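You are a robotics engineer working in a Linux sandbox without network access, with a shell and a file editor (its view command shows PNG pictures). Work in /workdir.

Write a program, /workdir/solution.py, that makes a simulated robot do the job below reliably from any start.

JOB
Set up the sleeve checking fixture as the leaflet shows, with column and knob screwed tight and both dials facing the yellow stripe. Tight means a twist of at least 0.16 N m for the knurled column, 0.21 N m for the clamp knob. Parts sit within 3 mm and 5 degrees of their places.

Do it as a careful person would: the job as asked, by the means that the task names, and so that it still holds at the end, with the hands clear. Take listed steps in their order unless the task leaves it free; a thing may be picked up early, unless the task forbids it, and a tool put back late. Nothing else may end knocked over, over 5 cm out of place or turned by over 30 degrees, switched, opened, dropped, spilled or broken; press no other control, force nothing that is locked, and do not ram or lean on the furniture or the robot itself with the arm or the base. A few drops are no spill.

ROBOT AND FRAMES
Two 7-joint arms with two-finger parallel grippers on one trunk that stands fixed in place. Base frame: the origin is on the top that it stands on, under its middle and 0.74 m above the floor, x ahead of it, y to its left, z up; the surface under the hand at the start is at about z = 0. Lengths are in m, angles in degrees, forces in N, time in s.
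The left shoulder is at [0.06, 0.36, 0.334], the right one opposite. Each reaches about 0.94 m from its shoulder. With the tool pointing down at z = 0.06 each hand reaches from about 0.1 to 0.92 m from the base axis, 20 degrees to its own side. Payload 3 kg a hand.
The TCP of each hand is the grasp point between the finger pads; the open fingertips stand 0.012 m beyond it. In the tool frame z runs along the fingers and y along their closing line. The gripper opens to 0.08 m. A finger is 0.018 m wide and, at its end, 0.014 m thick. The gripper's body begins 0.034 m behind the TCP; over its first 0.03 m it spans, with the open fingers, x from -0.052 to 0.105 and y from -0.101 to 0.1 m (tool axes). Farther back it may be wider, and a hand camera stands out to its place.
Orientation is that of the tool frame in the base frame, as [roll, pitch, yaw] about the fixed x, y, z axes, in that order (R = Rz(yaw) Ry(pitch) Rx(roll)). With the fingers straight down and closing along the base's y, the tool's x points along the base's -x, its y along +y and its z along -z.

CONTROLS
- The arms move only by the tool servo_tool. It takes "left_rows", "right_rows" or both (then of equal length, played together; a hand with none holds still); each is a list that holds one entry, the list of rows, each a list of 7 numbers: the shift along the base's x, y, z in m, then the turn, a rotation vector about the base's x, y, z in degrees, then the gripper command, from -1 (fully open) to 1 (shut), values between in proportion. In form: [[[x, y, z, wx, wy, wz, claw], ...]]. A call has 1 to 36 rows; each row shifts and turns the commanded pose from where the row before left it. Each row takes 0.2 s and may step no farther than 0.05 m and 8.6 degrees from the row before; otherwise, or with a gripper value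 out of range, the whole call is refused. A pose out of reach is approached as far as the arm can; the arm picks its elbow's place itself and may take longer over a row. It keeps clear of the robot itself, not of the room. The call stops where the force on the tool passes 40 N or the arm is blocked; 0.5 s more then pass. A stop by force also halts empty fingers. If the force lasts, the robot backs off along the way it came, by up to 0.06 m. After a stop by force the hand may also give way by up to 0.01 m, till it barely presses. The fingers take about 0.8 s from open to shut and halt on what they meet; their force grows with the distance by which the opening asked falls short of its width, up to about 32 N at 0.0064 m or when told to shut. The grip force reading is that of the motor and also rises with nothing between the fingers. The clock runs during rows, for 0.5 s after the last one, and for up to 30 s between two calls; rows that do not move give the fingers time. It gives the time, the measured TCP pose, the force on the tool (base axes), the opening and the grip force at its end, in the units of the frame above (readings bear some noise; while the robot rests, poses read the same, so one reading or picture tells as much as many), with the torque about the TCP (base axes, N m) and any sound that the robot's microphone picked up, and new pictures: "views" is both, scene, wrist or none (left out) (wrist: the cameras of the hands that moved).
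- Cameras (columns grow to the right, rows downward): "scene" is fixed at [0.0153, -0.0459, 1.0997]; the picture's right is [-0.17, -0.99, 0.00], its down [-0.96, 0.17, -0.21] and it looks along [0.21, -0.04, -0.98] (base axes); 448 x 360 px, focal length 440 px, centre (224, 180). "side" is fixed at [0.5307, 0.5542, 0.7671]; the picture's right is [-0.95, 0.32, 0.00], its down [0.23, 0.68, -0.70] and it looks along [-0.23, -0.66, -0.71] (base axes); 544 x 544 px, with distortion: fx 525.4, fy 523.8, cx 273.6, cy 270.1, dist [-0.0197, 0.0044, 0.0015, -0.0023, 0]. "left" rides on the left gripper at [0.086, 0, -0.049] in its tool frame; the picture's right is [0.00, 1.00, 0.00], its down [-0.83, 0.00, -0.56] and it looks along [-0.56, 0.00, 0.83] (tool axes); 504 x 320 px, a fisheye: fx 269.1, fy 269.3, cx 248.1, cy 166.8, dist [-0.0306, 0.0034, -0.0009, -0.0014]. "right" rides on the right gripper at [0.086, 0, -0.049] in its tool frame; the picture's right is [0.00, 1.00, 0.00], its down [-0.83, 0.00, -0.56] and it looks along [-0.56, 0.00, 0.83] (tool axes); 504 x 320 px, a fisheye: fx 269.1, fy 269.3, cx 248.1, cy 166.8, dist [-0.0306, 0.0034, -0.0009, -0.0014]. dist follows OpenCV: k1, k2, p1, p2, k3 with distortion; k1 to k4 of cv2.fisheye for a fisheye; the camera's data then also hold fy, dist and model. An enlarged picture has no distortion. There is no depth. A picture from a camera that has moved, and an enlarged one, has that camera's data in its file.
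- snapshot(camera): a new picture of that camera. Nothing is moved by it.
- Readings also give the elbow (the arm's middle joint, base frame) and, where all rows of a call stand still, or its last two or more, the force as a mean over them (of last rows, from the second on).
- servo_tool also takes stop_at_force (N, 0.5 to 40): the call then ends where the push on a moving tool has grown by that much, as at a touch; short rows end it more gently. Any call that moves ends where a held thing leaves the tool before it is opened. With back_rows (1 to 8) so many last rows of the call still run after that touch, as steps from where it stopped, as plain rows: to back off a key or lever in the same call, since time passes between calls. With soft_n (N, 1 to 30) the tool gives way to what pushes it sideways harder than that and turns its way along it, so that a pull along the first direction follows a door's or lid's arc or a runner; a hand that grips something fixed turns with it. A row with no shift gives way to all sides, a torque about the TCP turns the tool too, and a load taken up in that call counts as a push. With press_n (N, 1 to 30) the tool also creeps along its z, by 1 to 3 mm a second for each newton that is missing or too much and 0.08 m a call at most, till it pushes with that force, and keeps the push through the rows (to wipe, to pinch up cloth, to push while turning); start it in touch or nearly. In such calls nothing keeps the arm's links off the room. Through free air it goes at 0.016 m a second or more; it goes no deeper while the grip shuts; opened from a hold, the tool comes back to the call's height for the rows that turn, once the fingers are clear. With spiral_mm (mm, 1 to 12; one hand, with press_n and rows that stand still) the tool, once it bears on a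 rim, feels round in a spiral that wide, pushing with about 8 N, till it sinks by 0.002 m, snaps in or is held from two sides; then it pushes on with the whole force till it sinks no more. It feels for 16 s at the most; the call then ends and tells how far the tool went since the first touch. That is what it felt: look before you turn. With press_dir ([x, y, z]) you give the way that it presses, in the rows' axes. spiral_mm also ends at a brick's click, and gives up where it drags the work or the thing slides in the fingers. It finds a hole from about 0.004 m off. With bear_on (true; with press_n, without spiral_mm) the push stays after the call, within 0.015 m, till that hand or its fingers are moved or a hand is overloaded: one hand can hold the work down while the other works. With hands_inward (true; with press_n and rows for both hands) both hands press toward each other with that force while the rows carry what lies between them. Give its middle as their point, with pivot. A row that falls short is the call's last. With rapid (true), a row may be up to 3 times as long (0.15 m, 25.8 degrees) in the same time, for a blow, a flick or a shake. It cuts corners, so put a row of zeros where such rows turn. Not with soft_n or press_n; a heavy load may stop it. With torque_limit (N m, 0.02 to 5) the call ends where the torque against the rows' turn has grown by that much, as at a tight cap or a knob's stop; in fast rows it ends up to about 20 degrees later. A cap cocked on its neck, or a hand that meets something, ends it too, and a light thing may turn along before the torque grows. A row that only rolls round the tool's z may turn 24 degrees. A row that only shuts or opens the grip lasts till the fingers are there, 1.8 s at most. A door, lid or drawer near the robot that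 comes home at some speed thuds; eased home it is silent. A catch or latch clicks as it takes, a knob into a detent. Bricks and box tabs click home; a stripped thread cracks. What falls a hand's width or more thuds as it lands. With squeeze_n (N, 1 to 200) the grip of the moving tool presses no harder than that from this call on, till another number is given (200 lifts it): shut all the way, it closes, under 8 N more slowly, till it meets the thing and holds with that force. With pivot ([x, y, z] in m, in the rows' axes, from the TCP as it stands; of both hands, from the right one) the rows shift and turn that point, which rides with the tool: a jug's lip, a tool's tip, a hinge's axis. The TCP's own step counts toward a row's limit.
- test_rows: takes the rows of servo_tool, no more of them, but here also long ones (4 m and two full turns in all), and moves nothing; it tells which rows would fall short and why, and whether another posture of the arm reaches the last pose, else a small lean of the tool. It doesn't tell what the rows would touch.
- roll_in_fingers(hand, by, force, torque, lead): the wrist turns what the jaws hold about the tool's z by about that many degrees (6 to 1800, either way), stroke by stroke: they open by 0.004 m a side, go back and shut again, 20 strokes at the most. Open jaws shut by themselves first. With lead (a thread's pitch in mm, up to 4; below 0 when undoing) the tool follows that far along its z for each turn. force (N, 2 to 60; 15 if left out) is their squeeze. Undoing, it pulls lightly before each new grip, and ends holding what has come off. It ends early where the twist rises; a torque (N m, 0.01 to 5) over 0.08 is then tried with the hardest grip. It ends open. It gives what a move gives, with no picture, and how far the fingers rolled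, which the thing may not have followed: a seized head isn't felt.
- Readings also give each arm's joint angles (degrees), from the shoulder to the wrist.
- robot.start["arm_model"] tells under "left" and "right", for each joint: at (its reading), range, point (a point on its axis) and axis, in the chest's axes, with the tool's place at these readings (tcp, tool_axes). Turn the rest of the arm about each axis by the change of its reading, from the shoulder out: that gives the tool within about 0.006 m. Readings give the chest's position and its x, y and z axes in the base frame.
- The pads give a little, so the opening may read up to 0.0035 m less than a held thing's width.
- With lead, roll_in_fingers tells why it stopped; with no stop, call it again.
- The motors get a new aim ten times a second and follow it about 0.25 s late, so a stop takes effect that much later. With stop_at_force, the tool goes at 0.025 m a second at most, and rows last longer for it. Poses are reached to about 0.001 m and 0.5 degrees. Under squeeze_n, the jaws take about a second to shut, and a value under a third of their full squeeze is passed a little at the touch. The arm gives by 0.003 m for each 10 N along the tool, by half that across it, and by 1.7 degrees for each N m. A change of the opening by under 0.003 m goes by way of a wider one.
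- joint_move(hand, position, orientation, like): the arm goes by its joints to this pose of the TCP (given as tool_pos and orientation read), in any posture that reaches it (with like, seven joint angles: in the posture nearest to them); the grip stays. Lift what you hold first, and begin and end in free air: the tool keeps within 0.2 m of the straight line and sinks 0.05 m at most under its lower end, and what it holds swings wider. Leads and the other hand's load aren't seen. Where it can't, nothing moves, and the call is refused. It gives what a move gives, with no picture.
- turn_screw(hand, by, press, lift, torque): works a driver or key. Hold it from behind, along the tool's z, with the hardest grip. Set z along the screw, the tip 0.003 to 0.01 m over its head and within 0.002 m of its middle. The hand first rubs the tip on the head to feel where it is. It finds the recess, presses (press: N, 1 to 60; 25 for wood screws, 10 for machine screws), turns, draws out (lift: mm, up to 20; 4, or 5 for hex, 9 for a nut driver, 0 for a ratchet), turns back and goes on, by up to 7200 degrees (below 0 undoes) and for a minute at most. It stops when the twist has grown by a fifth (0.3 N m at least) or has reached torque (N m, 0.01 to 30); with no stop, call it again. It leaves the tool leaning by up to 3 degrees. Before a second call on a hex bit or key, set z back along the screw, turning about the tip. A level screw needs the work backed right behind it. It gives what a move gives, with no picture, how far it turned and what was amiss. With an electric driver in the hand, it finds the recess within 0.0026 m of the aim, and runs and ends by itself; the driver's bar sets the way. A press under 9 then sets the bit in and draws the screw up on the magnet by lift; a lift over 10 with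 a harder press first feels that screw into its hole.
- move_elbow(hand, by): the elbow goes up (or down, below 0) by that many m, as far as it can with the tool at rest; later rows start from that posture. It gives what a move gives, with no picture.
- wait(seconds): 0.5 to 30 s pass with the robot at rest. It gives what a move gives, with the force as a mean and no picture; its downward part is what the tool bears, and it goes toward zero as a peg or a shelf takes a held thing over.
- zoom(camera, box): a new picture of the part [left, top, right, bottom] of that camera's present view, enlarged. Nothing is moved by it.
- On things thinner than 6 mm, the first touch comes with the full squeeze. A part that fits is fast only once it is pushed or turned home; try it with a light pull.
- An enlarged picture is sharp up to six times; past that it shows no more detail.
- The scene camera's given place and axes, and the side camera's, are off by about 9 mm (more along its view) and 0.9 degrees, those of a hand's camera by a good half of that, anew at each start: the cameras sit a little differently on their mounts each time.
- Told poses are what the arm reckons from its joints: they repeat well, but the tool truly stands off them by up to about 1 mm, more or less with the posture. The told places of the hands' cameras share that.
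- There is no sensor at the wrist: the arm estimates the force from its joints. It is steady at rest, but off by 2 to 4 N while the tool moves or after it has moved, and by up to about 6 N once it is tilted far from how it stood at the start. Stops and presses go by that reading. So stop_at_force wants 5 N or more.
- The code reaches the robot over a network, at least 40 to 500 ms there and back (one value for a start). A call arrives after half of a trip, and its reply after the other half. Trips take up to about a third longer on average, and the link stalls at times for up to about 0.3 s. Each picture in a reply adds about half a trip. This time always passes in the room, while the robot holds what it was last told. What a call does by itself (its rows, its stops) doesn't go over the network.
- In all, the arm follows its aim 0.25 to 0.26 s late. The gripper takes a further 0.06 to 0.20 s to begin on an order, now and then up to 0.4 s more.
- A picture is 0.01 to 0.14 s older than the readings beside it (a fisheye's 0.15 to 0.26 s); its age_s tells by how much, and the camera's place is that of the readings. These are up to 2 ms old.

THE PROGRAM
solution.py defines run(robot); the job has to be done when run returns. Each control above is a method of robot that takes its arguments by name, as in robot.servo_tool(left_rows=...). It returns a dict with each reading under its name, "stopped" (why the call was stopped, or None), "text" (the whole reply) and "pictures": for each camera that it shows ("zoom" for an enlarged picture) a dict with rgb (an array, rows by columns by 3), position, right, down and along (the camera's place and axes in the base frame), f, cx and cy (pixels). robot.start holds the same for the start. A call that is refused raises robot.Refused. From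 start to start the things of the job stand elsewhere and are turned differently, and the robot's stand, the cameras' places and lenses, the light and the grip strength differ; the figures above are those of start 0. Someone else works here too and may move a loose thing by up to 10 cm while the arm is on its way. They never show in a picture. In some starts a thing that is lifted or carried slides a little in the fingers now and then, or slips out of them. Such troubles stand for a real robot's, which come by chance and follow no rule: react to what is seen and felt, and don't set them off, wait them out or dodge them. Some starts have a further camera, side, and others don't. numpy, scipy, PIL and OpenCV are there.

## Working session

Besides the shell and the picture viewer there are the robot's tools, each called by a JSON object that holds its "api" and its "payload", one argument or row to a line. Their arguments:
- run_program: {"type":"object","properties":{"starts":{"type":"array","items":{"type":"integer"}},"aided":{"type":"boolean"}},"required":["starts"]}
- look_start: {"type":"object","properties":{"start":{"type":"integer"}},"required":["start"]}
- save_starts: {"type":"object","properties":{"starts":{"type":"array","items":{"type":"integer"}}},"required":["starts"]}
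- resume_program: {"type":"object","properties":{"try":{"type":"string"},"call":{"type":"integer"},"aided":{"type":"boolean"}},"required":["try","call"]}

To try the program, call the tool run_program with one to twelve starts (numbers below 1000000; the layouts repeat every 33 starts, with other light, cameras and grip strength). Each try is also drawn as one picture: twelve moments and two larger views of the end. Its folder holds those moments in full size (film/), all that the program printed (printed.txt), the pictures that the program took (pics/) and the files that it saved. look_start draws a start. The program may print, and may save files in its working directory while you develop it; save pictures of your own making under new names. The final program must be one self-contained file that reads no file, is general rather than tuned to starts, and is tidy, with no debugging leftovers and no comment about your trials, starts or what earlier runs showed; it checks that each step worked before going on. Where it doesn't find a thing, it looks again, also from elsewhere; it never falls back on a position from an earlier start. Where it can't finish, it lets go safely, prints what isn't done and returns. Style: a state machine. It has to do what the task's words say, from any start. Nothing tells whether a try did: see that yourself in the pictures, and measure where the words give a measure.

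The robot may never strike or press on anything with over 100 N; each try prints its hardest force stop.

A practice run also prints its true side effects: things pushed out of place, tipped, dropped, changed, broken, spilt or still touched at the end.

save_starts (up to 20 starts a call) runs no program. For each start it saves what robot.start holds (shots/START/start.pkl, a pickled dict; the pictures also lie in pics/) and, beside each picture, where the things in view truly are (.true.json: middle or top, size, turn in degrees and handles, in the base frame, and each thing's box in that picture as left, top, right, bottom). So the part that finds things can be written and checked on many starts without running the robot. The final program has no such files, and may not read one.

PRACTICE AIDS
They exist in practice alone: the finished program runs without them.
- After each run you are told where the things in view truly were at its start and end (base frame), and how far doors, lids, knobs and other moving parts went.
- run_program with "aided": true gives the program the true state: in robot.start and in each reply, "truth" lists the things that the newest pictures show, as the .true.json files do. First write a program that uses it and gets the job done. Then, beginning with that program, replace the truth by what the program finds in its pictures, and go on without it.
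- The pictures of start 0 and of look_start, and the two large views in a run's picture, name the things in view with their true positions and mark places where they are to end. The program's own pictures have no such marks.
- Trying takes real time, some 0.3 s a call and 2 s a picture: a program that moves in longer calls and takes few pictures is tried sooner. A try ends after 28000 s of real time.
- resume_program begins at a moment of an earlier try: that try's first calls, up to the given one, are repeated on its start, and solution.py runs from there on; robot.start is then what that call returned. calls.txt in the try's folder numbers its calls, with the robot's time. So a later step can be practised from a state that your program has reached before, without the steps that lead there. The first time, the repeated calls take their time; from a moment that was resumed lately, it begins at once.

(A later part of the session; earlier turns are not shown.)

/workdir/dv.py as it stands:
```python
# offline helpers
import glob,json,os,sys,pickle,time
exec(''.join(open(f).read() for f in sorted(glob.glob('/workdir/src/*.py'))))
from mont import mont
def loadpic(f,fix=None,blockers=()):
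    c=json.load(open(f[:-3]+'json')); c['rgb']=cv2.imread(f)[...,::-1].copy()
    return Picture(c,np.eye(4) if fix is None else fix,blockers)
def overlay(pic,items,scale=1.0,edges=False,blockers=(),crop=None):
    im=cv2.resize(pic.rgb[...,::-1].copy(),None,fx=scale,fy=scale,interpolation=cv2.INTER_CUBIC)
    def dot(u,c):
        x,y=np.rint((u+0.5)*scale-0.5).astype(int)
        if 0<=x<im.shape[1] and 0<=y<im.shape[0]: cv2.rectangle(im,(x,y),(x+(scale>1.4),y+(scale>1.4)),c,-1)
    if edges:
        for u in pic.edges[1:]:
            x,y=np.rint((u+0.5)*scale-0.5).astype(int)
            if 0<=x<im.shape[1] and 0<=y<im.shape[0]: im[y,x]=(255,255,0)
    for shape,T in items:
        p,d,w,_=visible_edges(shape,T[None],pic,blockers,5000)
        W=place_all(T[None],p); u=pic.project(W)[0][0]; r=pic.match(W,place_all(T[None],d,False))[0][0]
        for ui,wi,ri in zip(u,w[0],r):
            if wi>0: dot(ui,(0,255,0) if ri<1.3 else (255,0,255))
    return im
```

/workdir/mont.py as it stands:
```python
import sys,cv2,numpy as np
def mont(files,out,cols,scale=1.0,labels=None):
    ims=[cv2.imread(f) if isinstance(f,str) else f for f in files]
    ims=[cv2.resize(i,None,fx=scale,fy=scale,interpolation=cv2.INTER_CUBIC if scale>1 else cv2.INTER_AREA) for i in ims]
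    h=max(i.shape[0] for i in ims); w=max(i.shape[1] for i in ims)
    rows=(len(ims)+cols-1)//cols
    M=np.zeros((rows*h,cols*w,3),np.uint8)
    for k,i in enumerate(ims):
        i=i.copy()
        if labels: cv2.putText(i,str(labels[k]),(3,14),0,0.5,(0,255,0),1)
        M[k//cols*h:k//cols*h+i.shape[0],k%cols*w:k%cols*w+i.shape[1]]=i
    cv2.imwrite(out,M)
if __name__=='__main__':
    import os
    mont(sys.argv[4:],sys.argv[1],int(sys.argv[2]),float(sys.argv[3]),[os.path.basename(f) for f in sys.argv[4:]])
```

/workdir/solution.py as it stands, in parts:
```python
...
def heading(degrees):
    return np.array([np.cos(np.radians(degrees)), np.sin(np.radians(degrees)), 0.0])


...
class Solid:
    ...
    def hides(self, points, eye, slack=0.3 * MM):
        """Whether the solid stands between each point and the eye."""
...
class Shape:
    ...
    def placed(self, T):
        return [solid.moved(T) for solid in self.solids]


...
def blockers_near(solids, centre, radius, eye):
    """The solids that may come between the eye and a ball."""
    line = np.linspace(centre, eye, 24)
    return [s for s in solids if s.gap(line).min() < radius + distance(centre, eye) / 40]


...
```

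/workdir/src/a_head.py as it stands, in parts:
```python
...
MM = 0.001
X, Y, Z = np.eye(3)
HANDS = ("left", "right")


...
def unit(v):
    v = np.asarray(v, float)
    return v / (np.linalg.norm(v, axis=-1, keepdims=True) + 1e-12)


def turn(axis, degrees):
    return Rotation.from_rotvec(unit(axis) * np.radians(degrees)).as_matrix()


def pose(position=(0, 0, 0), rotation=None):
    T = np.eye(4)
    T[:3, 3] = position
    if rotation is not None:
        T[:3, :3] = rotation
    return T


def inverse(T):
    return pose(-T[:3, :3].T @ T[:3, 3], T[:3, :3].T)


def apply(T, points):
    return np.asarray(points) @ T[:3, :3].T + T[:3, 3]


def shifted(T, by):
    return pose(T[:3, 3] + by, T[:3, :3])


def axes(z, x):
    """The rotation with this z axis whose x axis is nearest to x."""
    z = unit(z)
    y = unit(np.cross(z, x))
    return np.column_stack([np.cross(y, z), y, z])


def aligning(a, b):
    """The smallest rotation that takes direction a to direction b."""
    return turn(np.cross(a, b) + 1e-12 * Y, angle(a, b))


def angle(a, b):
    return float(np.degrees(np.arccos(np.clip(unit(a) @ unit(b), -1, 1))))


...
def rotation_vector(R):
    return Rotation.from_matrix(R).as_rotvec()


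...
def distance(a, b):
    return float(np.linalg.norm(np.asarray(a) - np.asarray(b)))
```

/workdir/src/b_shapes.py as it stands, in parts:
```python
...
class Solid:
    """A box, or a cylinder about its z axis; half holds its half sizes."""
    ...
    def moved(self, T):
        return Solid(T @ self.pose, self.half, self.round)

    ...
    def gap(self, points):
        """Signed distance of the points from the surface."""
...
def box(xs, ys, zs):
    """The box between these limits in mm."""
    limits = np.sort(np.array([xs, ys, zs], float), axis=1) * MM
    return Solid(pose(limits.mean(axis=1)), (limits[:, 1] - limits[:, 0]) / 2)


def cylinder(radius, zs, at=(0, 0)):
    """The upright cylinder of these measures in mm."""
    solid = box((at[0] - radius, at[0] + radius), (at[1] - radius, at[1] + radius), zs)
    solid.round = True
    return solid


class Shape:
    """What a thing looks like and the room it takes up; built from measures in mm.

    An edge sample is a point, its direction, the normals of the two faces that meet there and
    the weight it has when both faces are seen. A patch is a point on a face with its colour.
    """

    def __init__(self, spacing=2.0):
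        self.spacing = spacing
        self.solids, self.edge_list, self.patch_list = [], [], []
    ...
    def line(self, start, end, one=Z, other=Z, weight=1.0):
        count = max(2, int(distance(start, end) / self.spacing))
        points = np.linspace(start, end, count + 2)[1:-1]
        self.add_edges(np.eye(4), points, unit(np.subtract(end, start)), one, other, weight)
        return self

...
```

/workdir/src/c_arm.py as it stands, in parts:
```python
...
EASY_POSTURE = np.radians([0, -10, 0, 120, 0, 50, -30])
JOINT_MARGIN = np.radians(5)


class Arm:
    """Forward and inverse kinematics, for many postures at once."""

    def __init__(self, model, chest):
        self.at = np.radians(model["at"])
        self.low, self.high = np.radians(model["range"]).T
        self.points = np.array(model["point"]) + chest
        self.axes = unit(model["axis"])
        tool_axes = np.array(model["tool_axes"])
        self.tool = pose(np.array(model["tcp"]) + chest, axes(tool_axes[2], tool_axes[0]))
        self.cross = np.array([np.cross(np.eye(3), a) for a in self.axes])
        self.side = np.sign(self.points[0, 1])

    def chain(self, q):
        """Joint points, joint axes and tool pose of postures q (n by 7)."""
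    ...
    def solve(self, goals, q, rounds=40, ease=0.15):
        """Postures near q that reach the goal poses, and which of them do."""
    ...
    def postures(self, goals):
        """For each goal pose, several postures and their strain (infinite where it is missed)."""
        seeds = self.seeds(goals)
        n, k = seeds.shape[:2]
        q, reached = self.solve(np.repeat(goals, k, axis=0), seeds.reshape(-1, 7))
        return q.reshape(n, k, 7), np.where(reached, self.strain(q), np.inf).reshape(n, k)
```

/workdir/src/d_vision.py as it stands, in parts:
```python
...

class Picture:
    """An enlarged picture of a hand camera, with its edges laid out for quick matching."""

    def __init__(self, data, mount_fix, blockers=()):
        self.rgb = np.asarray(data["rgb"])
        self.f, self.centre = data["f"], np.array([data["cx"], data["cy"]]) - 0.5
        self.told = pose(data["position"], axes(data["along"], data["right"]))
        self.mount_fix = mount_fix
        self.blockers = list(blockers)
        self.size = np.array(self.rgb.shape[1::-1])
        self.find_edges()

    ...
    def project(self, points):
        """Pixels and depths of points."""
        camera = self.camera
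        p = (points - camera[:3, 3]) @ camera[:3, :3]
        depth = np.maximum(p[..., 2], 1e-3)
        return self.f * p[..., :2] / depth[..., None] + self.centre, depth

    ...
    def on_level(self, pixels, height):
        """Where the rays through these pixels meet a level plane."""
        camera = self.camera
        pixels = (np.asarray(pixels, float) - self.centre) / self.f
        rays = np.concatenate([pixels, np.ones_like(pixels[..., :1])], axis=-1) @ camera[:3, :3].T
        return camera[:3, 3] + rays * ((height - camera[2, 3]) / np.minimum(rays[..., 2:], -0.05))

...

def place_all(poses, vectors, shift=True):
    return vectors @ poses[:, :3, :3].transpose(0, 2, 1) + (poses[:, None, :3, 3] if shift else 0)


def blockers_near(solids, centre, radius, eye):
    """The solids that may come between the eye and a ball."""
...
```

View /workdir/tmp/m.png

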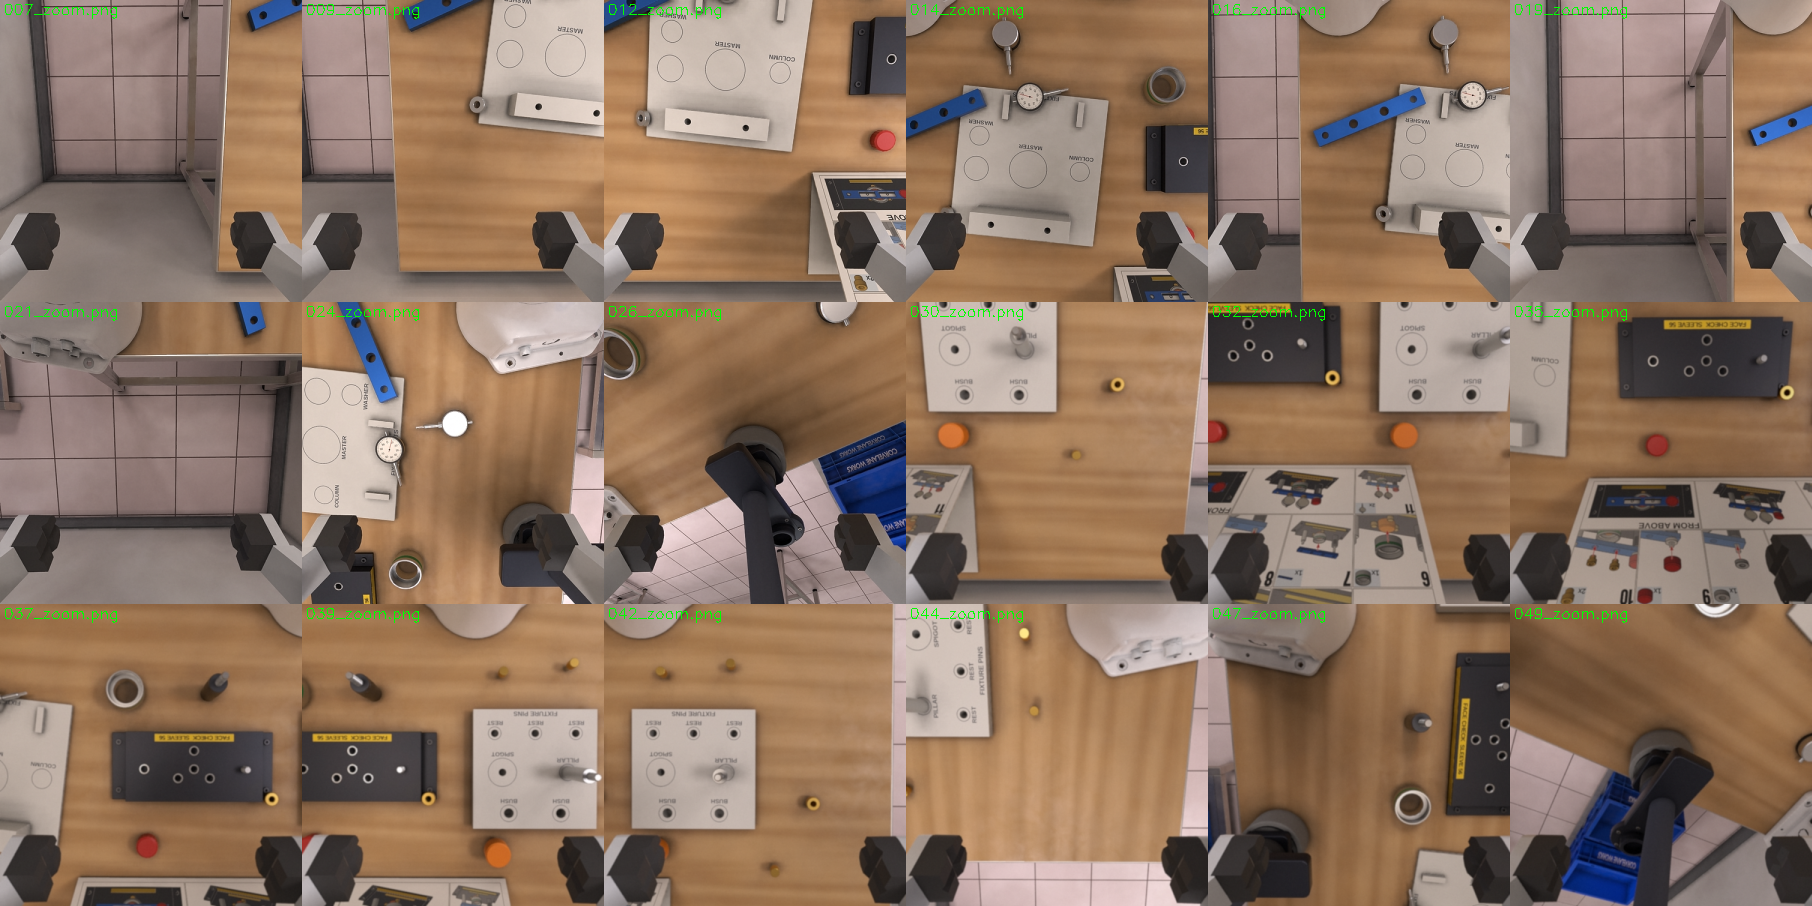

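```bash
cd /workdir && mkdir -p old && cp -r src old/src0 && git init -q 2>/dev/null; cat > .gitignore <<'E'
runs
shots
tmp
pics
start0
old
data
__pycache__
E
python3 - <<'E'
s=open('src/b_shapes.py').read()
s=s.replace('''class Shape:
''','''def rod(start, end, radius):
    """The cylinder round a line, reaching a little beyond its ends."""
    half = distance(start, end) / 2 + 0.7 * radius
    return Solid(pose((start + end) / 2, aligning(Z, end - start)), np.array([radius, radius, half]), True)


def clearance(solids, points, radii=0.0, reach=0.05):
    """The least gap, up to reach, between the solids and balls; the last axis but one counts the balls."""
    gaps = np.full(points.shape[:-1], reach)
    flat = points.reshape(-1, 3)
    low, high = flat.min(axis=0), flat.max(axis=0)
    for solid in solids:
        extent = np.abs(solid.pose[:3, :3]) @ solid.half + reach + np.max(radii)
        if (solid.pose[:3, 3] + extent > low).all() and (solid.pose[:3, 3] - extent < high).all():
            gaps = np.minimum(gaps, solid.gap(points) - radii)
    return gaps.min(axis=-1)


class Shape:
''')
open('src/b_shapes.py','w').write(s)
s=open('src/a_head.py').read()
s=s.replace('''def shifted(T, by):''','''def apply_all(poses, vectors, shift=True):
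    return vectors @ poses[:, :3, :3].transpose(0, 2, 1) + (poses[:, None, :3, 3] if shift else 0)


def shifted(T, by):''')
s=s.replace('HANDS = ("left", "right")\n','')
open('src/a_head.py','w').write(s)
s=open('src/d_vision.py').read()
s=s.replace('''def place_all(poses, vectors, shift=True):
    return vectors @ poses[:, :3, :3].transpose(0, 2, 1) + (poses[:, None, :3, 3] if shift else 0)


''','').replace('place_all','apply_all')
open('src/d_vision.py','w').write(s)
s=open('src/c_arm.py').read()
s=s.replace('''JOINT_MARGIN = np.radians(5)
''','''JOINT_MARGIN = np.radians(5)
FULL_OPENING = 80 * MM
TOOL_DOWN = np.diag([-1.0, 1.0, -1.0])
PALM = [box((-23, 23), (-101, 101), (-100, -34)), box((-32, 32), (-70, 70), (-100, -42)),
        box((-54, -30), (-18, 18), (-84, -47)), box((30, 96), (-8, 8), (-95, -62)),
        box((76, 117), (-15, 15), (-91, -50))]
WRIST_BALLS = MM * np.array([(0, 0, -135, 55), (0, 0, -200, 58), (0, 0, -245, 52)])
HAND_BALLS = MM * np.array([(0, 0, -5, 22), (0, 42, -8, 26), (0, -42, -8, 26), (0, 0, -68, 50), (0, 66, -66, 46),
                            (0, -66, -66, 46), (52, 0, -76, 24), (96, 0, -70, 26)])


def fingers(opening):
    inner = opening / 2 / MM
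    return [box((-half, half), side * np.array([inner + near, inner + far]), zs) for side in (-1, 1)
            for half, near, far, zs in ((9, 0, 14.5, (-6, 12)), (10.5, 2, 20, (-20, -6)), (10.5, 2, 26, (-36, -20)))]
''')
s+='''
    def balls(self, q, carried=np.zeros((0, 4))):
        """Centres and radii of balls that cover the arm from the elbow on, and those that the tool carries."""
        points, directions, T = self.chain(q)
        elbow, wrist, bulge = points[:, 3], points[:, 4], 0.07 * directions[:, 5]
        links = [points[:, 2], elbow, (2 * elbow + wrist) / 3, (elbow + 2 * wrist) / 3, wrist, wrist + bulge,
                 wrist - bulge]
        on_tool = np.vstack([WRIST_BALLS, carried])
        return (np.concatenate([np.stack(links, axis=1), apply_all(T, on_tool[:, :3])], axis=1),
                np.r_[0.1, 0.11, 0.1, 0.1, 0.065, 0.06, 0.06, on_tool[:, 3]])

    def links(self, q):
        points, directions, T = (value[0] for value in self.chain(q[None]))
        return [rod(points[1], points[2], 0.085), rod(points[2], points[3], 0.1), rod(points[3], points[4], 0.085),
                rod(points[4] - 0.06 * directions[5], points[4] + 0.06 * directions[5], 0.06),
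                rod(apply(T, -0.14 * Z), apply(T, -0.23 * Z), 0.055)]

    def stand(self):
        """The foot, column and shoulder."""
        x, y, z = self.points[0] / MM
        return [cylinder(76, (0, 140), (x, y)), box((x - 160, x - 20), (y - 96, y + 96), (0, 110)),
                cylinder(66, (140, z), (x, y)), cylinder(125, (z - 110, z + 70), (x, y))]
'''
s=s.replace('''        self.side = np.sign(self.points[0, 1])
''','')
open('src/c_arm.py','w').write(s)
E
sed -i 's/place_all/apply_all/g' dv.py
cat > src/f_hand.py <<'E'


# ---------------------------------------------------------------- moving a hand

TRAVEL_MARGIN = 0.02
AIM_BELOW_AXIS = 10


class Setback(Exception):
    """A move did not go as planned; the job takes stock and tries again."""


class Hand:
    """One arm with its gripper and camera."""

    def __init__(self, name, robot, readings):
        self.name, self.robot, self.readings = name, robot, readings
        self.arm = Arm(readings["arm_model"][name], np.array(readings["chest position"]))
        camera = robot.start["pictures"][name]
        self.mount = inverse(self.tool) @ camera_pose(camera)
        self.mount_fix = np.eye(4)
        self.lens = camera["f"], np.array([camera["cx"], camera["cy"]]), np.array(camera["rgb"].shape[1::-1])
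        self.asked_opening = self.opening
        self.held, self.hold = None, None

    def reading(self, name):
        return self.readings[f"{self.name}_{name}"]

    @property
    def tool(self):
        rotation = Rotation.from_euler("xyz", self.reading("orientation"), degrees=True)
        return pose(self.reading("tool_pos"), rotation.as_matrix())

    @property
    def posture(self):
        return np.radians(self.reading("joint angles"))

    @property
    def opening(self):
        return self.reading("finger_gap")

    def solids(self):
        return self.arm.links(self.posture) + [solid.moved(self.tool) for solid in PALM + fingers(self.opening)]

    def call(self, control, **arguments):
        reply = getattr(self.robot, control)(**arguments)
        self.readings.update(reply)
        return reply

    def play(self, steps, **options):
        """Plays rows of shifts and turns with the opening last asked for."""
        claw = float(np.clip(1 - 2 * self.asked_opening / FULL_OPENING, -1, 1))
        rows = [[*map(float, step), claw] for step in steps]
        return self.call("servo_tool", **{f"{self.name}_rows": [rows]}, **options)

    def slide(self, goal, stride=0.03, twist=7.0, **options):
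        """Moves the tool straight toward a pose; returns why it was stopped, if it was."""
        here = self.tool
        way = np.r_[goal[:3, 3] - here[:3, 3], np.degrees(rotation_vector(goal[:3, :3] @ here[:3, :3].T))]
        count = int(max(np.linalg.norm(way[:3]) / stride, np.linalg.norm(way[3:]) / twist)) + 1
        for done in range(0, count, 36):
            stopped = self.play([way / count] * min(36, count - done), **options)["stopped"]
            if stopped:
                return stopped
        return None

    def at(self, goal, shift=3 * MM, degrees=2.5):
        miss = inverse(goal) @ self.tool
        return np.linalg.norm(miss[:3, 3]) < shift and np.linalg.norm(rotation_vector(miss[:3, :3])) < np.radians(degrees)

    def set_opening(self, opening, **options):
        self.asked_opening = opening
        self.play([np.zeros(6)], **options)

    def swing(self, q):
        """Goes to a posture by the joints."""
        goal = self.arm.chain(q[None])[2][0]
        orientation = Rotation.from_matrix(goal[:3, :3]).as_euler("xyz", degrees=True)
        try:
            reply = self.call("joint_move", hand=self.name, position=goal[:3, 3].tolist(),
                              orientation=orientation.tolist(), like=np.degrees(q).tolist())
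        except self.robot.Refused as refusal:
            raise Setback(f"the {self.name} arm finds no way: {refusal}") from None
        if reply["stopped"] or not self.at(goal, 10 * MM, 5):
            raise Setback(f"the {self.name} arm did not arrive: {reply['stopped']}")

    def carried_balls(self):
        if self.held is None:
            return HAND_BALLS
        shape = self.held.shape
        return np.vstack([HAND_BALLS, np.r_[apply(self.hold, shape.middle), shape.radius]])

    def room(self, q, solids):
        """The least gap between the solids and the arm, for each of these postures."""
        return clearance(solids, *self.arm.balls(q, self.carried_balls()))

    def route(self, goal, solids):
        """Postures to go through on a free way to the goal posture, or None."""
        start = self.posture
        along = np.linspace(0, 1, 17)[:, None]
        first, last = np.minimum(self.room(np.array([start, goal]), solids) - 5 * MM, TRAVEL_MARGIN)
        need = np.interp(along[:, 0], [0, 0.3, 0.7, 1], [first, TRAVEL_MARGIN, TRAVEL_MARGIN, last])
        if (self.room(start + along * (goal - start), solids) > need).all():
            return [goal]
        random = np.random.default_rng(0)
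        vias = start + random.uniform(0, 1, (300, 1)) * (goal - start)
        vias += random.normal(size=(300, 7)) * random.uniform(0.1, 0.8, (300, 1))
        vias = np.clip(vias, self.arm.low + JOINT_MARGIN, self.arm.high - JOINT_MARGIN)
        vias = vias[self.room(vias, solids) > TRAVEL_MARGIN]
        for via in sorted(vias, key=lambda q: distance(start, q) + distance(q, goal)):
            if ((self.room(start + along * (via - start), solids) > np.minimum(need[:9], TRAVEL_MARGIN)[
                    np.minimum(np.arange(17), 8)]).all()):
                if (self.room(goal + along * (via - goal), solids) > need[::-1][np.minimum(np.arange(17), 8)]).all():
                    return [via, goal]
        return None

    def follow(self, route):
        """Goes through the postures in legs so short that the tool keeps near a straight line."""
        along = np.linspace(0, 1, 9)[:, None]
        ahead = list(route)
        while ahead:
            start = self.posture
            path = self.arm.chain(start + along * (ahead[0] - start))[2][:, :3, 3]
            off_line = np.linalg.norm(path - (path[0] + along * (path[-1] - path[0])), axis=1).max()
            if off_line > 0.12 or path[:, 2].min() < path[[0, -1], 2].min() - 0.03:
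                ahead.insert(0, (start + ahead[0]) / 2)
            else:
                self.swing(ahead.pop(0))

    def viewing_pose(self, target, span, yaw, elevation):
        """The tool pose from which the camera sees the target at this distance, heading and angle of dip."""
        ray = self.mount[:3, :3] @ turn(X, -AIM_BELOW_AXIS) @ Z
        rotation = turn(Z, yaw) @ turn(Y, elevation - 90 + angle(ray, Z)) @ TOOL_DOWN
        return pose(target - rotation @ (span * ray + self.mount[:3, 3]), rotation)

    def picture(self, target, radius, blockers):
        """An enlarged picture of a ball round the target."""
        f, centre, size = self.lens
        p = apply(inverse(self.tool @ self.mount @ self.mount_fix), target)
        half = np.clip(f * np.arctan(radius / np.linalg.norm(p)), 42, size.min() / 2)
        middle = np.clip(centre + f * np.radians(angle(p, Z)) * unit(p[:2]), half, size - half)
        reply = self.robot.zoom(camera=self.name, box=np.rint([*middle - half, *middle + half]).astype(int).tolist())
        return Picture(reply["pictures"]["zoom"], self.mount_fix, blockers)
E
python3 - <<'E'
s=open('/workdir/src/f_hand.py').read()
a=s.index('        along = np.linspace(0, 1, 17)[:, None]'); b=s.index('    def follow')
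s=s[:a]+'''        along = np.linspace(0, 1, 17)[:, None]
        tight = np.minimum(self.room(np.array([start, goal]), solids) - 5 * MM, TRAVEL_MARGIN)

        def free(one, other, at_one, at_other):
            need = np.interp(along[:, 0], [0, 0.3, 0.7, 1], [at_one, TRAVEL_MARGIN, TRAVEL_MARGIN, at_other])
            return (self.room(one + along * (other - one), solids) > need).all()

        if free(start, goal, *tight):
            return [goal]
        random = np.random.default_rng(0)
        vias = start + random.uniform(0, 1, (300, 1)) * (goal - start)
        vias += random.normal(size=(300, 7)) * random.uniform(0.1, 0.8, (300, 1))
        vias = np.clip(vias, self.arm.low + JOINT_MARGIN, self.arm.high - JOINT_MARGIN)
        vias = vias[self.room(vias, solids) > TRAVEL_MARGIN]
        for via in sorted(vias, key=lambda q: distance(start, q) + distance(q, goal)):
            if free(start, via, tight[0], TRAVEL_MARGIN) and free(via, goal, TRAVEL_MARGIN, tight[1]):
                return [via, goal]
        return None

'''+s[b:]
open('/workdir/src/f_hand.py','w').write(s)
s=open('/workdir/src/d_vision.py').read()
s=s.replace('''class Picture:''','''def camera_pose(data):
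    return pose(data["position"], axes(data["along"], data["right"]))


class Picture:''').replace('self.told = pose(data["position"], axes(data["along"], data["right"]))','self.told = camera_pose(data)')
open('/workdir/src/d_vision.py','w').write(s)
E
cat > t1.py <<'E'
from dv import *
cal=pickle.load(open('tmp/cal0.pkl','rb')); print(cal)
import glob
print(sorted(glob.glob('runs/007_start0/pics/*zoom.png')))
E
python3 t1.py
```

```text
({'right': array([[ 9.99988880e-01,  1.09720708e-04,  4.71470428e-03,
        -3.50283886e-03],
       [-9.05358429e-05,  9.99991717e-01, -4.06917627e-03,
         2.12224722e-03],
       [-4.71511170e-03,  4.06870417e-03,  9.99980606e-01,
         7.33723754e-03],
       [ 0.00000000e+00,  0.00000000e+00,  0.00000000e+00,
         1.00000000e+00]]), 'left': array([[ 9.99951706e-01,  1.00578336e-04, -9.82726630e-03,
         3.22516155e-03],
       [-1.62408526e-05,  9.99963176e-01,  8.58169112e-03,
        -2.66096438e-03],
       [ 9.82776756e-03, -8.58111708e-03,  9.99914886e-01,
        -2.72466924e-03],
       [ 0.00000000e+00,  0.00000000e+00,  0.00000000e+00,
         1.00000000e+00]])}, array([[ 9.99998910e-01,  1.47630768e-03,  0.00000000e+00,
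         3.40083792e-01],
       [-1.47630768e-03,  9.99998910e-01,  0.00000000e+00,
        -7.96357508e-02],
       [ 0.00000000e+00,  0.00000000e+00,  1.00000000e+00,
         9.32433037e-05],
       [ 0.00000000e+00,  0.00000000e+00,  0.00000000e+00,
         1.00000000e+00]]))
['runs/007_start0/pics/004_zoom.png', 'runs/007_start0/pics/006_zoom.png', 'runs/007_start0/pics/009_zoom.png', 'runs/007_start0/pics/011_zoom.png', 'runs/007_start0/pics/014_zoom.png', 'runs/007_start0/pics/017_zoom.png', 'runs/007_start0/pics/019_zoom.png', 'runs/007_start0/pics/024_zoom.png', 'runs/007_start0/pics/029_zoom.png', 'runs/007_start0/pics/034_zoom.png', 'runs/007_start0/pics/039_zoom.png', 'runs/007_start0/pics/043_zoom.png', 'runs/007_start0/pics/048_zoom.png', 'runs/007_start0/pics/050_zoom.png', 'runs/007_start0/pics/053_zoom.png', 'runs/007_start0/pics/055_zoom.png', 'runs/007_start0/pics/058_zoom.png', 'runs/007_start0/pics/061_zoom.png', 'runs/007_start0/pics/063_zoom.png']
```

```bash
cd /workdir && cat > src/g_cell.py <<'E'


# ---------------------------------------------------------------- the work cell

TABLE = box((-300, 1200), (-1000, 1000), (-100, 0))
CAMERA_POLE = [cylinder(55, (0, 110), (-10, 0)), box((-70, 60), (-35, 35), (60, 110)), cylinder(30, (0, 1100), (-15, 0))]
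CLUTTER = box((-300, 1200), (-1000, 1000), (-100, 105))
UNEXPLORED = [box((440, 1200), (-1000, 1000), (0, 270)), box((660, 1200), (-1000, 1000), (0, 1200))]


@dataclass(eq=False)
class Thing:
    kind: str
    pose: np.ndarray
    fitted: bool = False

    @property
    def shape(self):
        return SHAPES[self.kind]

    @property
    def middle(self):
        return apply(self.pose, self.shape.middle)

    def solids(self):
        return self.shape.placed(self.pose)


class Cell:
    """Both arms and all that is known of the table. One arm works while the other is parked."""

    def __init__(self, robot):
        readings = dict(robot.start)
        self.hands = [Hand(name, robot, readings) for name in ("left", "right")]
        self.things = []
        self.fixed = [TABLE, *CAMERA_POLE, *(solid for hand in self.hands for solid in hand.arm.stand())]
        self.parking = {hand: self.parking_posture(hand) for hand in self.hands}

    @staticmethod
    def parking_posture(hand):
        foot = hand.arm.points[0] * [1, 1, 0]
        outward = 25 * np.sign(foot[1])
        q, strain = hand.arm.postures(pose(foot + 0.33 * heading(outward) + 0.45 * Z, turn(Z, outward) @ TOOL_DOWN)[None])
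        return q[0, strain.argmin()]

    def other(self, hand):
        return self.hands[hand is self.hands[0]]

    def of_kind(self, *kinds):
        return [thing for thing in self.things if thing.kind in kinds]

    def solids(self, but=()):
        """The things on the table and the robot's fixed parts."""
        held = [hand.held for hand in self.hands]
        return self.fixed + [solid for thing in self.things if thing not in but and thing not in held
                             for solid in thing.solids()]

    def bounds(self):
        """The room behind the leaflet is out of bounds."""
        for leaflet in self.of_kind("leaflet"):
            return [box(((leaflet.middle[0] + 0.11) / MM, 1200), (-1000, 1000), (0, 1200))]
        return UNEXPLORED

    def obstacles(self, hand, but=()):
        """All that this hand must keep off once the other one is parked."""
        other = self.other(hand)
        parked = self.parking[other]
        tool = other.arm.chain(parked[None])[2][0]
        return (self.solids(but) + self.bounds() + other.arm.links(parked)
                + [solid.moved(tool) for solid in PALM + fingers(FULL_OPENING)])

    def is_parked(self, hand):
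        return np.abs(hand.posture - self.parking[hand]).max() < 0.2

    def park(self, hand):
        if not self.is_parked(hand):
            self.go(hand, self.parking[hand], self.solids() + self.bounds() + self.other(hand).solids())

    def travel(self, hand, q):
        self.park(self.other(hand))
        self.go(hand, q, self.obstacles(hand))

    @staticmethod
    def go(hand, q, obstacles):
        route = hand.route(q, obstacles + [CLUTTER])
        if route is None:
            raise Setback(f"no free way for the {hand.name} arm")
        hand.follow(route)

    def picture(self, hand, target, radius):
        return hand.picture(target, radius, [solid for each in self.hands for solid in each.solids()])

    def viewpoints(self, hand, target, span, elevations, apart_from, subject):
        """Postures from which this hand sees the target, each with its cost."""
        choices = list(itertools.product(range(0, 360, 30), enumerate(elevations)))
        tools = np.array([hand.viewing_pose(target, span, yaw, elevation) for yaw, (_, elevation) in choices])
        eyes = (tools @ hand.mount)[:, :3, 3]
        costs = np.array([2.5 * rank for _, (rank, _) in choices])
        for picture in apart_from:
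            costs += [0.3 * max(0.0, 40 - angle(eye - target, picture.camera[:3, 3] - target)) for eye in eyes]
        obstacles = self.obstacles(hand, but=[subject])
        spots = target + 0.012 * np.array([X, Y, -X, -Y]) + 0.004 * Z
        for solid in blockers_near(obstacles, target, span, target):
            if solid.gap(target) > 0:
                costs += 4 * (solid.hides(spots, eyes[:, None]) & (solid.gap(spots) > 0)).sum(axis=1)
        q, strain = hand.arm.postures(tools)
        costs = costs[:, None] + strain + 0.6 * np.abs(q - hand.posture).max(axis=2) + 1.5 * self.is_parked(hand)
        q, costs = q[np.isfinite(costs)], costs[np.isfinite(costs)]
        if not len(q):
            return []
        free = hand.room(q, obstacles + [CLUTTER]) > TRAVEL_MARGIN
        return [(cost, hand, posture) for cost, posture in zip(costs[free], q[free])]

    def look(self, target, radius, span=0.28, elevations=(80, 62), apart_from=(), subject=None, hands=None):
        """A picture of the target from the best free viewpoint; the first elevations are preferred."""
        views = [view for hand in hands or self.hands
                 for view in self.viewpoints(hand, target, span, elevations, apart_from, subject)]
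        for _, hand, q in sorted(views, key=lambda view: view[0])[:24:4]:
            try:
                self.travel(hand, q)
            except Setback:
                continue
            return self.picture(hand, target, radius)
        return None

    def rise(self):
        """Takes both hands straight up, clear of the table, and parks them."""
        for hand in self.hands:
            hand.slide(shifted(hand.tool, Z * max(0.0, 0.36 - hand.tool[2, 3])))
        for hand in sorted(self.hands, key=lambda each: distance(each.posture, self.parking[each])):
            self.park(hand)
E
cat > exp.py <<'E'
import pickle,time
def run(robot):
    c=Cell(robot); c.rise()
    n=0
    for name,P,rad,span in [('base',[0.34,-0.08,0.02],0.135,0.38),('gauge',[0.345,-0.375,0.01],0.16,0.42),('pin',[0.335,0.24,0.02],0.125,0.36),('bridge',[0.227,-0.458,0.02],0.105,0.3),('leaf',[0.59,-0.036,0.12],0.25,0.5),('pole',[0,0,0.05],0.12,0.35),('foot',[0.06,-0.36,0.05],0.16,0.4),('foot',[0.06,0.36,0.05],0.16,0.4)]:
        ps=[]
        for el in ((88,70),(50,60),(50,60)) if name!='leaf' else ((40,50),(50,60),(50,60)):
            t=time.time(); p=c.look(np.array(P),rad,span,el,ps)
            if p is None: print(name,'none'); continue
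            ps.append(p); print(name,n,[h.name for h in c.hands if h.mount_fix is p.mount_fix],p.told[:3,3].round(2),round(time.time()-t,1)); n+=1
E
cat src/*.py exp.py > solution.py
```

```text
(no output)
```

{"api": "run_program", "payload": {
  "starts": [0]
}}

```text
start 0: the program ran to its end; ended at 84 s after 48 calls; force stops 0; side effects: none; picture: runs/012_start0/film.png
truly, at the start (base frame, m): rest button middle [0.171, -0.06, 0.012], turned -28.0 degrees; rest button middle [0.483, 0.202, 0.012], turned 168.0 degrees; rest button middle [0.565, 0.208, 0.012], turned -107.0 degrees; centring spigot middle [0.187, -0.004, 0.017], turned -80.0 degrees; guide pillar middle [0.308, 0.283, 0.05], turned -97.0 degrees; master sleeve middle [0.067, -0.219, 0.015], turned 56.0 degrees; gauge bridge middle [0.227, -0.458, 0.017], turned -139.0 degrees; thick washer middle [0.453, -0.473, 0.012], turned -103.0 degrees; stem bush middle [0.461, 0.078, 0.01], turned -121.0 degrees; dial gauge middle [0.196, -0.144, 0.009], turned 12.0 degrees; stem bush middle [0.231, -0.071, 0.01], turned -106.0 degrees; dial gauge middle [0.405, -0.554, 0.009], turned -85.0 degrees; knurled column middle [0.24, -0.213, 0.045], turned -146.0 degrees; clamp knob middle [0.565, -0.294, 0.01], turned -63.0 degrees; fixture leaflet middle [0.611, -0.036, 0.133], turned -90.0 degrees; gauge parts board middle [0.345, -0.375, 0.024], turned -90.0 degrees
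truly, at the end (base frame, m): rest button middle [0.171, -0.06, 0.012], turned -28.0 degrees; rest button middle [0.483, 0.202, 0.012], turned 168.0 degrees; rest button middle [0.565, 0.208, 0.012], turned -107.0 degrees; centring spigot middle [0.187, -0.004, 0.017], turned -80.0 degrees; guide pillar middle [0.308, 0.283, 0.05], turned -97.0 degrees; master sleeve middle [0.067, -0.219, 0.015], turned 56.0 degrees; gauge bridge middle [0.227, -0.458, 0.017], turned -139.0 degrees; thick washer middle [0.453, -0.473, 0.012], turned -103.0 degrees; stem bush middle [0.461, 0.078, 0.01], turned -121.0 degrees; dial gauge middle [0.196, -0.144, 0.009], turned 12.0 degrees; stem bush middle [0.231, -0.071, 0.01], turned -106.0 degrees; dial gauge middle [0.405, -0.554, 0.009], turned -85.0 degrees; knurled column middle [0.24, -0.213, 0.045], turned -146.0 degrees; clamp knob middle [0.565, -0.294, 0.01], turned -63.0 degrees
base 0 ['right'] [ 0.33 -0.08  0.4 ] 1.7
base 1 ['right'] [0.13 0.04 0.31] 1.5
base 2 ['right'] [ 0.34 -0.27  0.35] 2.0
gauge 3 ['right'] [ 0.34 -0.39  0.43] 1.4
gauge 4 ['right'] [ 0.34 -0.64  0.33] 1.9
gauge 5 ['left'] [ 0.34 -0.1   0.33] 3.2
pin 6 ['left'] [0.32 0.25 0.38] 1.8
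pin 7 ['right'] [0.22 0.04 0.3 ] 2.7
pin 8 ['right'] [0.33 0.42 0.33] 2.3
bridge 9 ['right'] [ 0.22 -0.45  0.32] 3.8
bridge none
bridge none
leaf 10 ['right'] [ 0.4  -0.37  0.44] 1.7
leaf 11 ['right'] [ 0.27 -0.04  0.5 ] 1.5
leaf 12 ['right'] [0.43 0.24 0.5 ] 1.3
pole none
pole none
pole none
foot none
foot none
foot none
foot none
foot none
foot none
```

```bash
cd /workdir && cat > fake.py <<'E'
# kinematic stand-in for the robot, for offline planning checks
from dv import *
class Fake:
    class Refused(Exception): pass
    def __init__(s,k=0):
        s.start=pickle.load(open(f'/workdir/shots/{k}/start.pkl','rb')); s.r=dict(s.start); s.log=[]
        s.arms={h:Arm(s.start['arm_model'][h],np.array(s.start['chest position'])) for h in ('left','right')}
    def set(s,h,q):
        T=s.arms[h].chain(q[None])[2][0]
        s.r[h+'_joint angles']=np.degrees(q).tolist(); s.r[h+'_tool_pos']=T[:3,3].tolist(); s.r[h+'_orientation']=Rotation.from_matrix(T[:3,:3]).as_euler('xyz',degrees=True).tolist()
        s.r['stopped']=None; return dict(s.r)
    def joint_move(s,hand,position,orientation,like): s.log.append((hand,np.round(like))); return s.set(hand,np.radians(like))
    def servo_tool(s,**k):
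        for h in s.arms:
            if h+'_rows' in k:
                q=np.radians(s.r[h+'_joint angles'])[None]; T=s.arms[h].chain(q)[2][0]
                for row in k[h+'_rows'][0]:
                    T=pose(T[:3,3]+row[:3],Rotation.from_rotvec(np.radians(row[3:6])).as_matrix()@T[:3,:3]); q=s.arms[h].solve(T[None],q,8,0)[0]
                s.r[h+'_finger_gap']=(1-row[6])*0.04
                return s.set(h,q[0])
    def zoom(s,camera,box):
        return {'pictures':{'zoom':dict(s.start['pictures'][camera],rgb=np.zeros((64,64,3),np.uint8))}}
E
cat > t1.py <<'E'
from fake import *
r=Fake(0); c=Cell(r); c.rise(); print(r.log)
for P,span in [([0.227,-0.458,0.02],0.3),([0,0,0.05],0.35),([0.06,-0.36,0.05],0.4)]:
  for h in c.hands:
    v=c.viewpoints(h,np.array(P),span,(50,60),(),None); print(h.name,len(v))
    for cost,_,q in sorted(v,key=lambda v:v[0])[:3]:
        print('  ',round(cost,1),np.degrees(q).round(),h.route(q,c.obstacles(h)+[CLUTTER]) is not None)
h=c.hands[1]; P,R=h.arm.balls(h.posture[None],HAND_BALLS)
for s in c.obstacles(h): print(s.pose[:3,3].round(2),(s.gap(P[0])-R).min().round(3),(s.gap(P[0])-R).argmin())
E
python3 t1.py; tail -22 runs/012_start0/calls.txt
```

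```text
[('right', array([-26., -42.,   0., 139.,   0.,  83.,  -0.])), ('left', array([ 22.,  -6.,  10., 106.,   3.,  72.,  29.])), ('left', array([-26., -42.,   0., 139.,   0.,  83.,  -0.]))]
left 0
right 0
left 3
   19.5 [111. -32.  10. 160.  12.  52.  82.] False
   19.6 [119. -32.   2. 161.   7.  51.  86.] True
   19.6 [119. -32.   2. 161.   7.  51.  86.] True
right 3
   19.5 [111. -32.  10. 160.  12.  52.  82.] False
   19.6 [119. -32.   2. 161.   7.  51.  86.] True
   19.6 [119. -32.   2. 161.   7.  51.  86.] True
left 0
right 0
[ 0.45  0.   -0.05] 0.432 11
[-0.01  0.    0.06] 0.418 0
[-0.01  0.    0.08] 0.419 0
[-0.02  0.    0.55] 0.161 1
[0.06 0.36 0.07] 0.622 0
[-0.03  0.36  0.06] 0.604 0
[0.06 0.36 0.24] 0.536 0
[0.06 0.36 0.31] 0.457 0
[ 0.06 -0.36  0.07] 0.35 0
[-0.03 -0.36  0.06] 0.36 0
[ 0.06 -0.36  0.24] 0.176 0
[ 0.06 -0.36  0.31] 0.086 0
[0.82 0.   0.14] 0.172 11
[0.93 0.   0.6 ] 0.227 14
[-0.03  0.31  0.45] 0.34 0
[-0.1   0.28  0.6 ] 0.322 0
[0.1  0.38 0.64] 0.365 0
[0.28 0.46 0.66] 0.616 1
[0.36 0.5  0.63] 0.74 1
[0.36 0.5  0.52] 0.723 1
[0.36 0.5  0.52] 0.732 1
[0.4  0.52 0.52] 0.813 1
[0.3  0.47 0.53] 0.718 1
[0.27 0.46 0.52] 0.698 1
[0.38 0.46 0.45] 0.772 1
[0.38 0.45 0.46] 0.766 1
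[0.38 0.45 0.48] 0.76 1
[0.34 0.54 0.45] 0.827 1
[0.34 0.55 0.46] 0.825 1
[0.34 0.55 0.48] 0.823 1
24 39.9 s joint_move
25 41.9 s joint_move
26 44.1 s joint_move
27 44.2 s zoom
28 50.0 s joint_move
29 50.1 s zoom
30 53.3 s joint_move
31 55.4 s joint_move
32 57.5 s joint_move
33 60.3 s joint_move
34 60.5 s zoom
35 63.3 s joint_move
36 63.4 s zoom
37 66.7 s joint_move
38 66.8 s zoom
39 69.4 s joint_move
40 69.5 s zoom
41 72.3 s joint_move
42 74.5 s joint_move
43 77.5 s joint_move
44 80.9 s joint_move
45 83.9 s joint_move
```

```bash
cd /workdir && cat > t1.py <<'E'
from dv import *
cal,B=pickle.load(open('tmp/cal0.pkl','rb'))
fs=sorted(glob.glob('runs/012_start0/pics/*zoom.png'))
hs='right right right right right left left right right right right right right'.split()
P=[loadpic(f,cal[h]) for f,h in zip(fs,hs)]
def rect(p,c,yaw,z,w=110,h=60,sc=12,R=None):
    u,v=np.meshgrid((np.arange(w*sc)/sc-w/2)*MM,(np.arange(h*sc)/sc-h/2)*MM)
    a,b=(heading(yaw),heading(yaw-90)) if R is None else R
    W=np.r_[c,z]+u[...,None]*a+v[...,None]*b
    px=p.project(W)[0].astype(np.float32)
    im=cv2.remap(p.rgb[...,::-1].copy(),px[...,0],px[...,1],cv2.INTER_CUBIC)
    for k in range(0,w,10):
        cv2.line(im,(k*sc,0),(k*sc,10),(0,255,0))
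        if k%20==0: cv2.putText(im,str(k-w//2),(k*sc-8,24),0,0.4,(0,255,0))
    for k in range(0,h,10):
        cv2.line(im,(0,k*sc),(10,k*sc),(0,255,0))
        if k%20==0: cv2.putText(im,str(h//2-k),(12,k*sc+4),0,0.4,(0,255,0))
    return im
if __name__=='__main__':
    mont(fs,'tmp/m.png',5,0.75,list(range(len(fs))))
E
python3 t1.py
```

```text
(no output)
```

View /workdir/tmp/m.png

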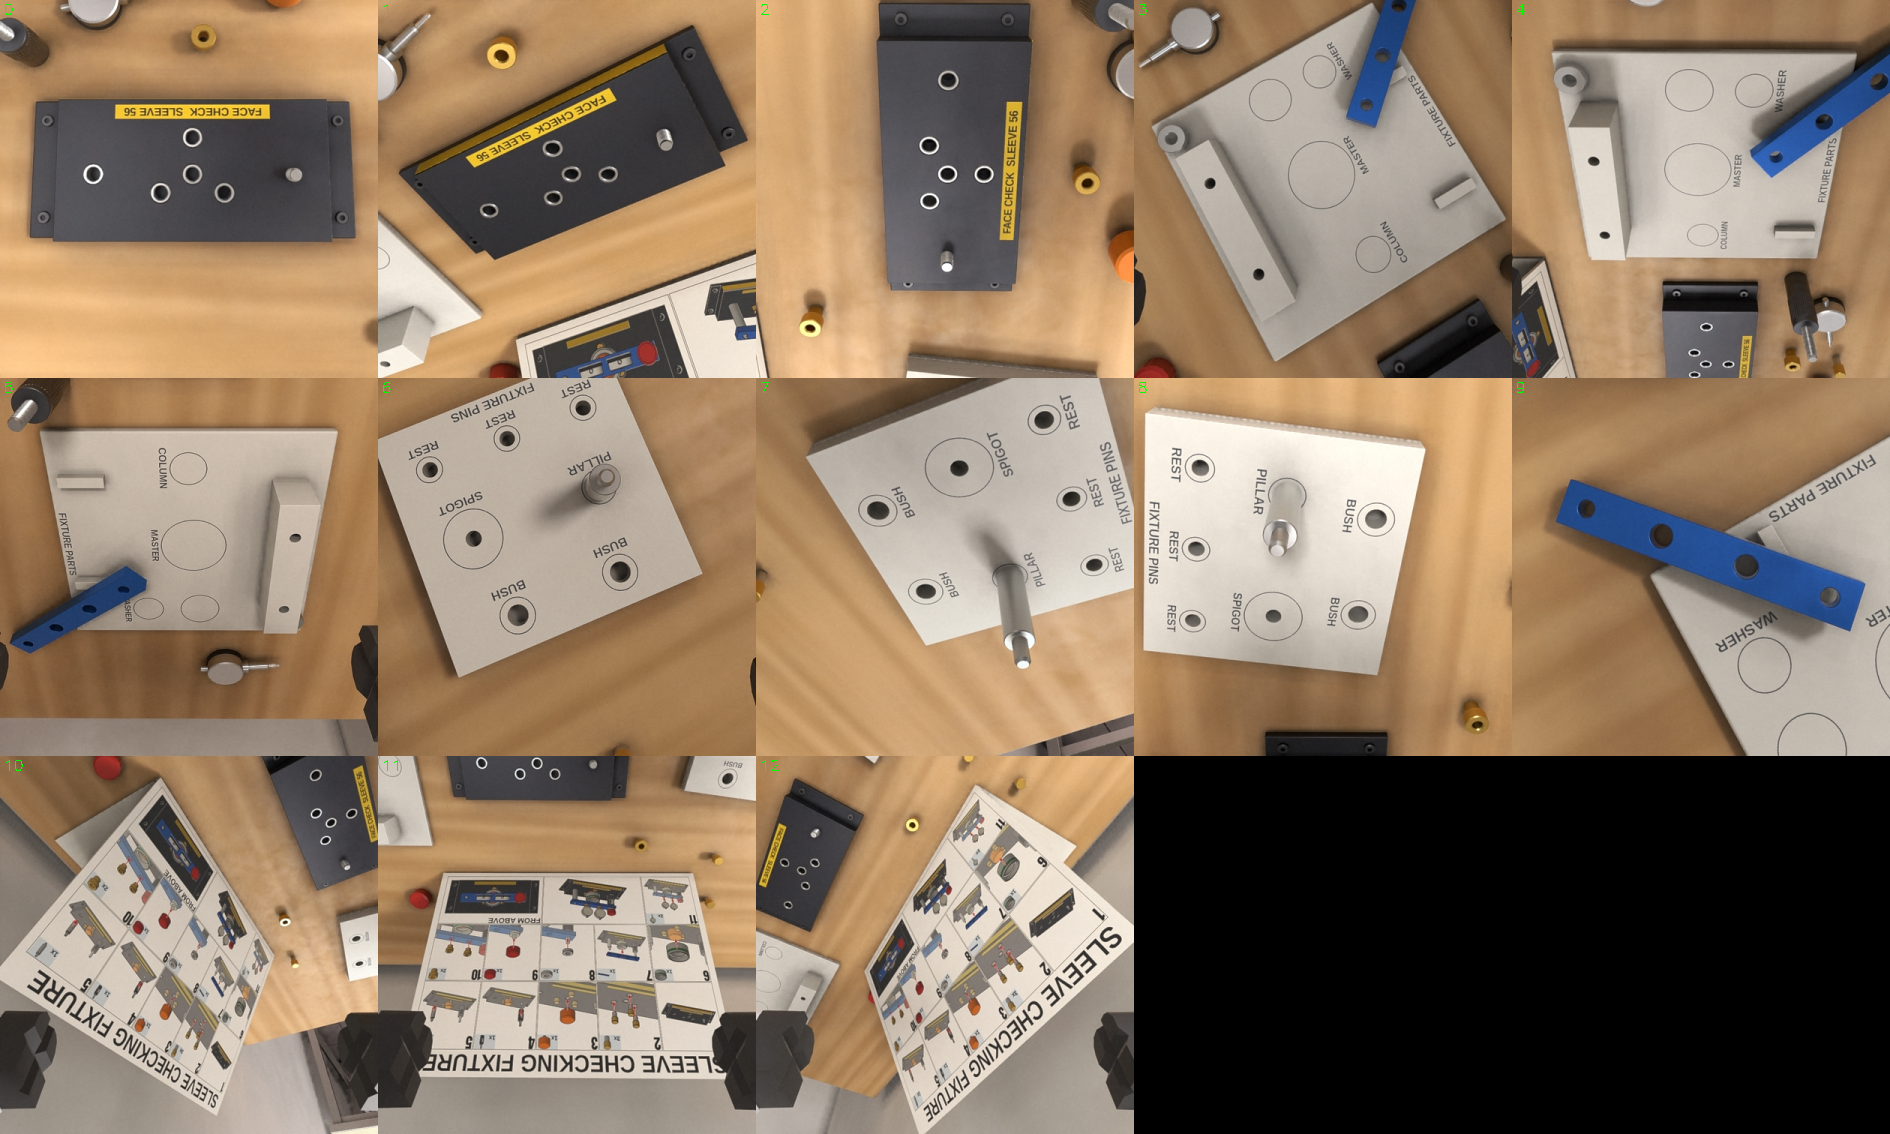

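```bash
cd /workdir && cat > t2.py <<'E'
from t1 import *
k=1/0.75
def px(i,x,y): return (P[i],np.array([(x-(i%5)*378)*k,(y-(i//5)*378)*k]))
def tri(*obs):
    A=np.zeros((3,3));b=np.zeros(3)
    for p,u in obs:
        c=p.camera[:3,3]; d=unit(p.on_level(u,0)-c); M=np.eye(3)-np.outer(d,d); A+=M; b+=M@c
    return np.linalg.solve(A,b)
print('leaf foot -y',tri(px(10,161,778),px(11,444,873))); print('leaf foot +y',tri(px(11,693,873),px(12,976,786),px(10,272,961)))
print('leaf top +y',tri(px(10,217,1114),px(12,1133,912)))
print('leaf back +y',P[12].on_level(px(12,1076,846)[1],0.002),'back -y',P[10].on_level(px(10,57,838)[1],0.002))
print('rack holes',tri(px(3,1210,183),px(4,1594,161),px(5,284,609)),tri(px(3,1259,274),px(4,1605,235),px(5,295,538)))
print('holder top corner',tri(px(4,1775,226),px(5,104,476)),tri(px(4,1815,226),px(5,57,476)))
print('stud top',tri(px(0,294,174),px(1,666,145),px(2,947,267)))
ims=[rect(P[0],B[:2,3],-90,0.022,260,130,3),rect(P[0],B[:2,3],-90,0.006,260,130,3),rect(P[3],[0.345,-0.375],-90,0.008,260,260,3),rect(P[3],[0.345,-0.375],-90,0.048,260,260,3),rect(P[8],[0.3,0.24],-90,0.019,260,260,3)]
mont([np.vstack(ims[:2]),*ims[2:]],'tmp/m.png',2)
E
python3 t2.py; python3 - <<'E'
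import json,glob
for k in (0,12):
  S=set()
  for f in glob.glob(f'/workdir/shots/{k}/pics/*.true.json'):
    for t in json.load(open(f))['things']:
        if t['name'] in('pin block','gauge parts board','guide pillar'): S.add((t['name'],tuple(t['centre']),t['yaw']))
  print(S)
E
```

```text
leaf foot -y [ 0.51555111 -0.24369818  0.00251204]
leaf foot +y [0.51445555 0.17643763 0.01445516]
leaf top +y [0.65991146 0.18395467 0.25765096]
leaf back +y [0.7106962  0.17745244 0.002     ] back -y [ 0.70059097 -0.24583583  0.002     ]
rack holes [ 0.43223457 -0.41703353  0.04730388] [ 0.43218762 -0.33259337  0.04737708]
holder top corner [ 0.26920406 -0.29848259  0.00407518] [ 0.22775722 -0.2984864   0.00401628]
stud top [ 0.33978686 -0.00329015  0.03601939]
{('gauge parts board', (0.345, -0.375, 0.024), -90.0), ('guide pillar', (0.308, 0.283, 0.05), -97.0)}
{('guide pillar', (0.345, 0.25, 0.05), -90.0), ('pin block', (0.34, 0.2, 0.01), -90.0)}
```

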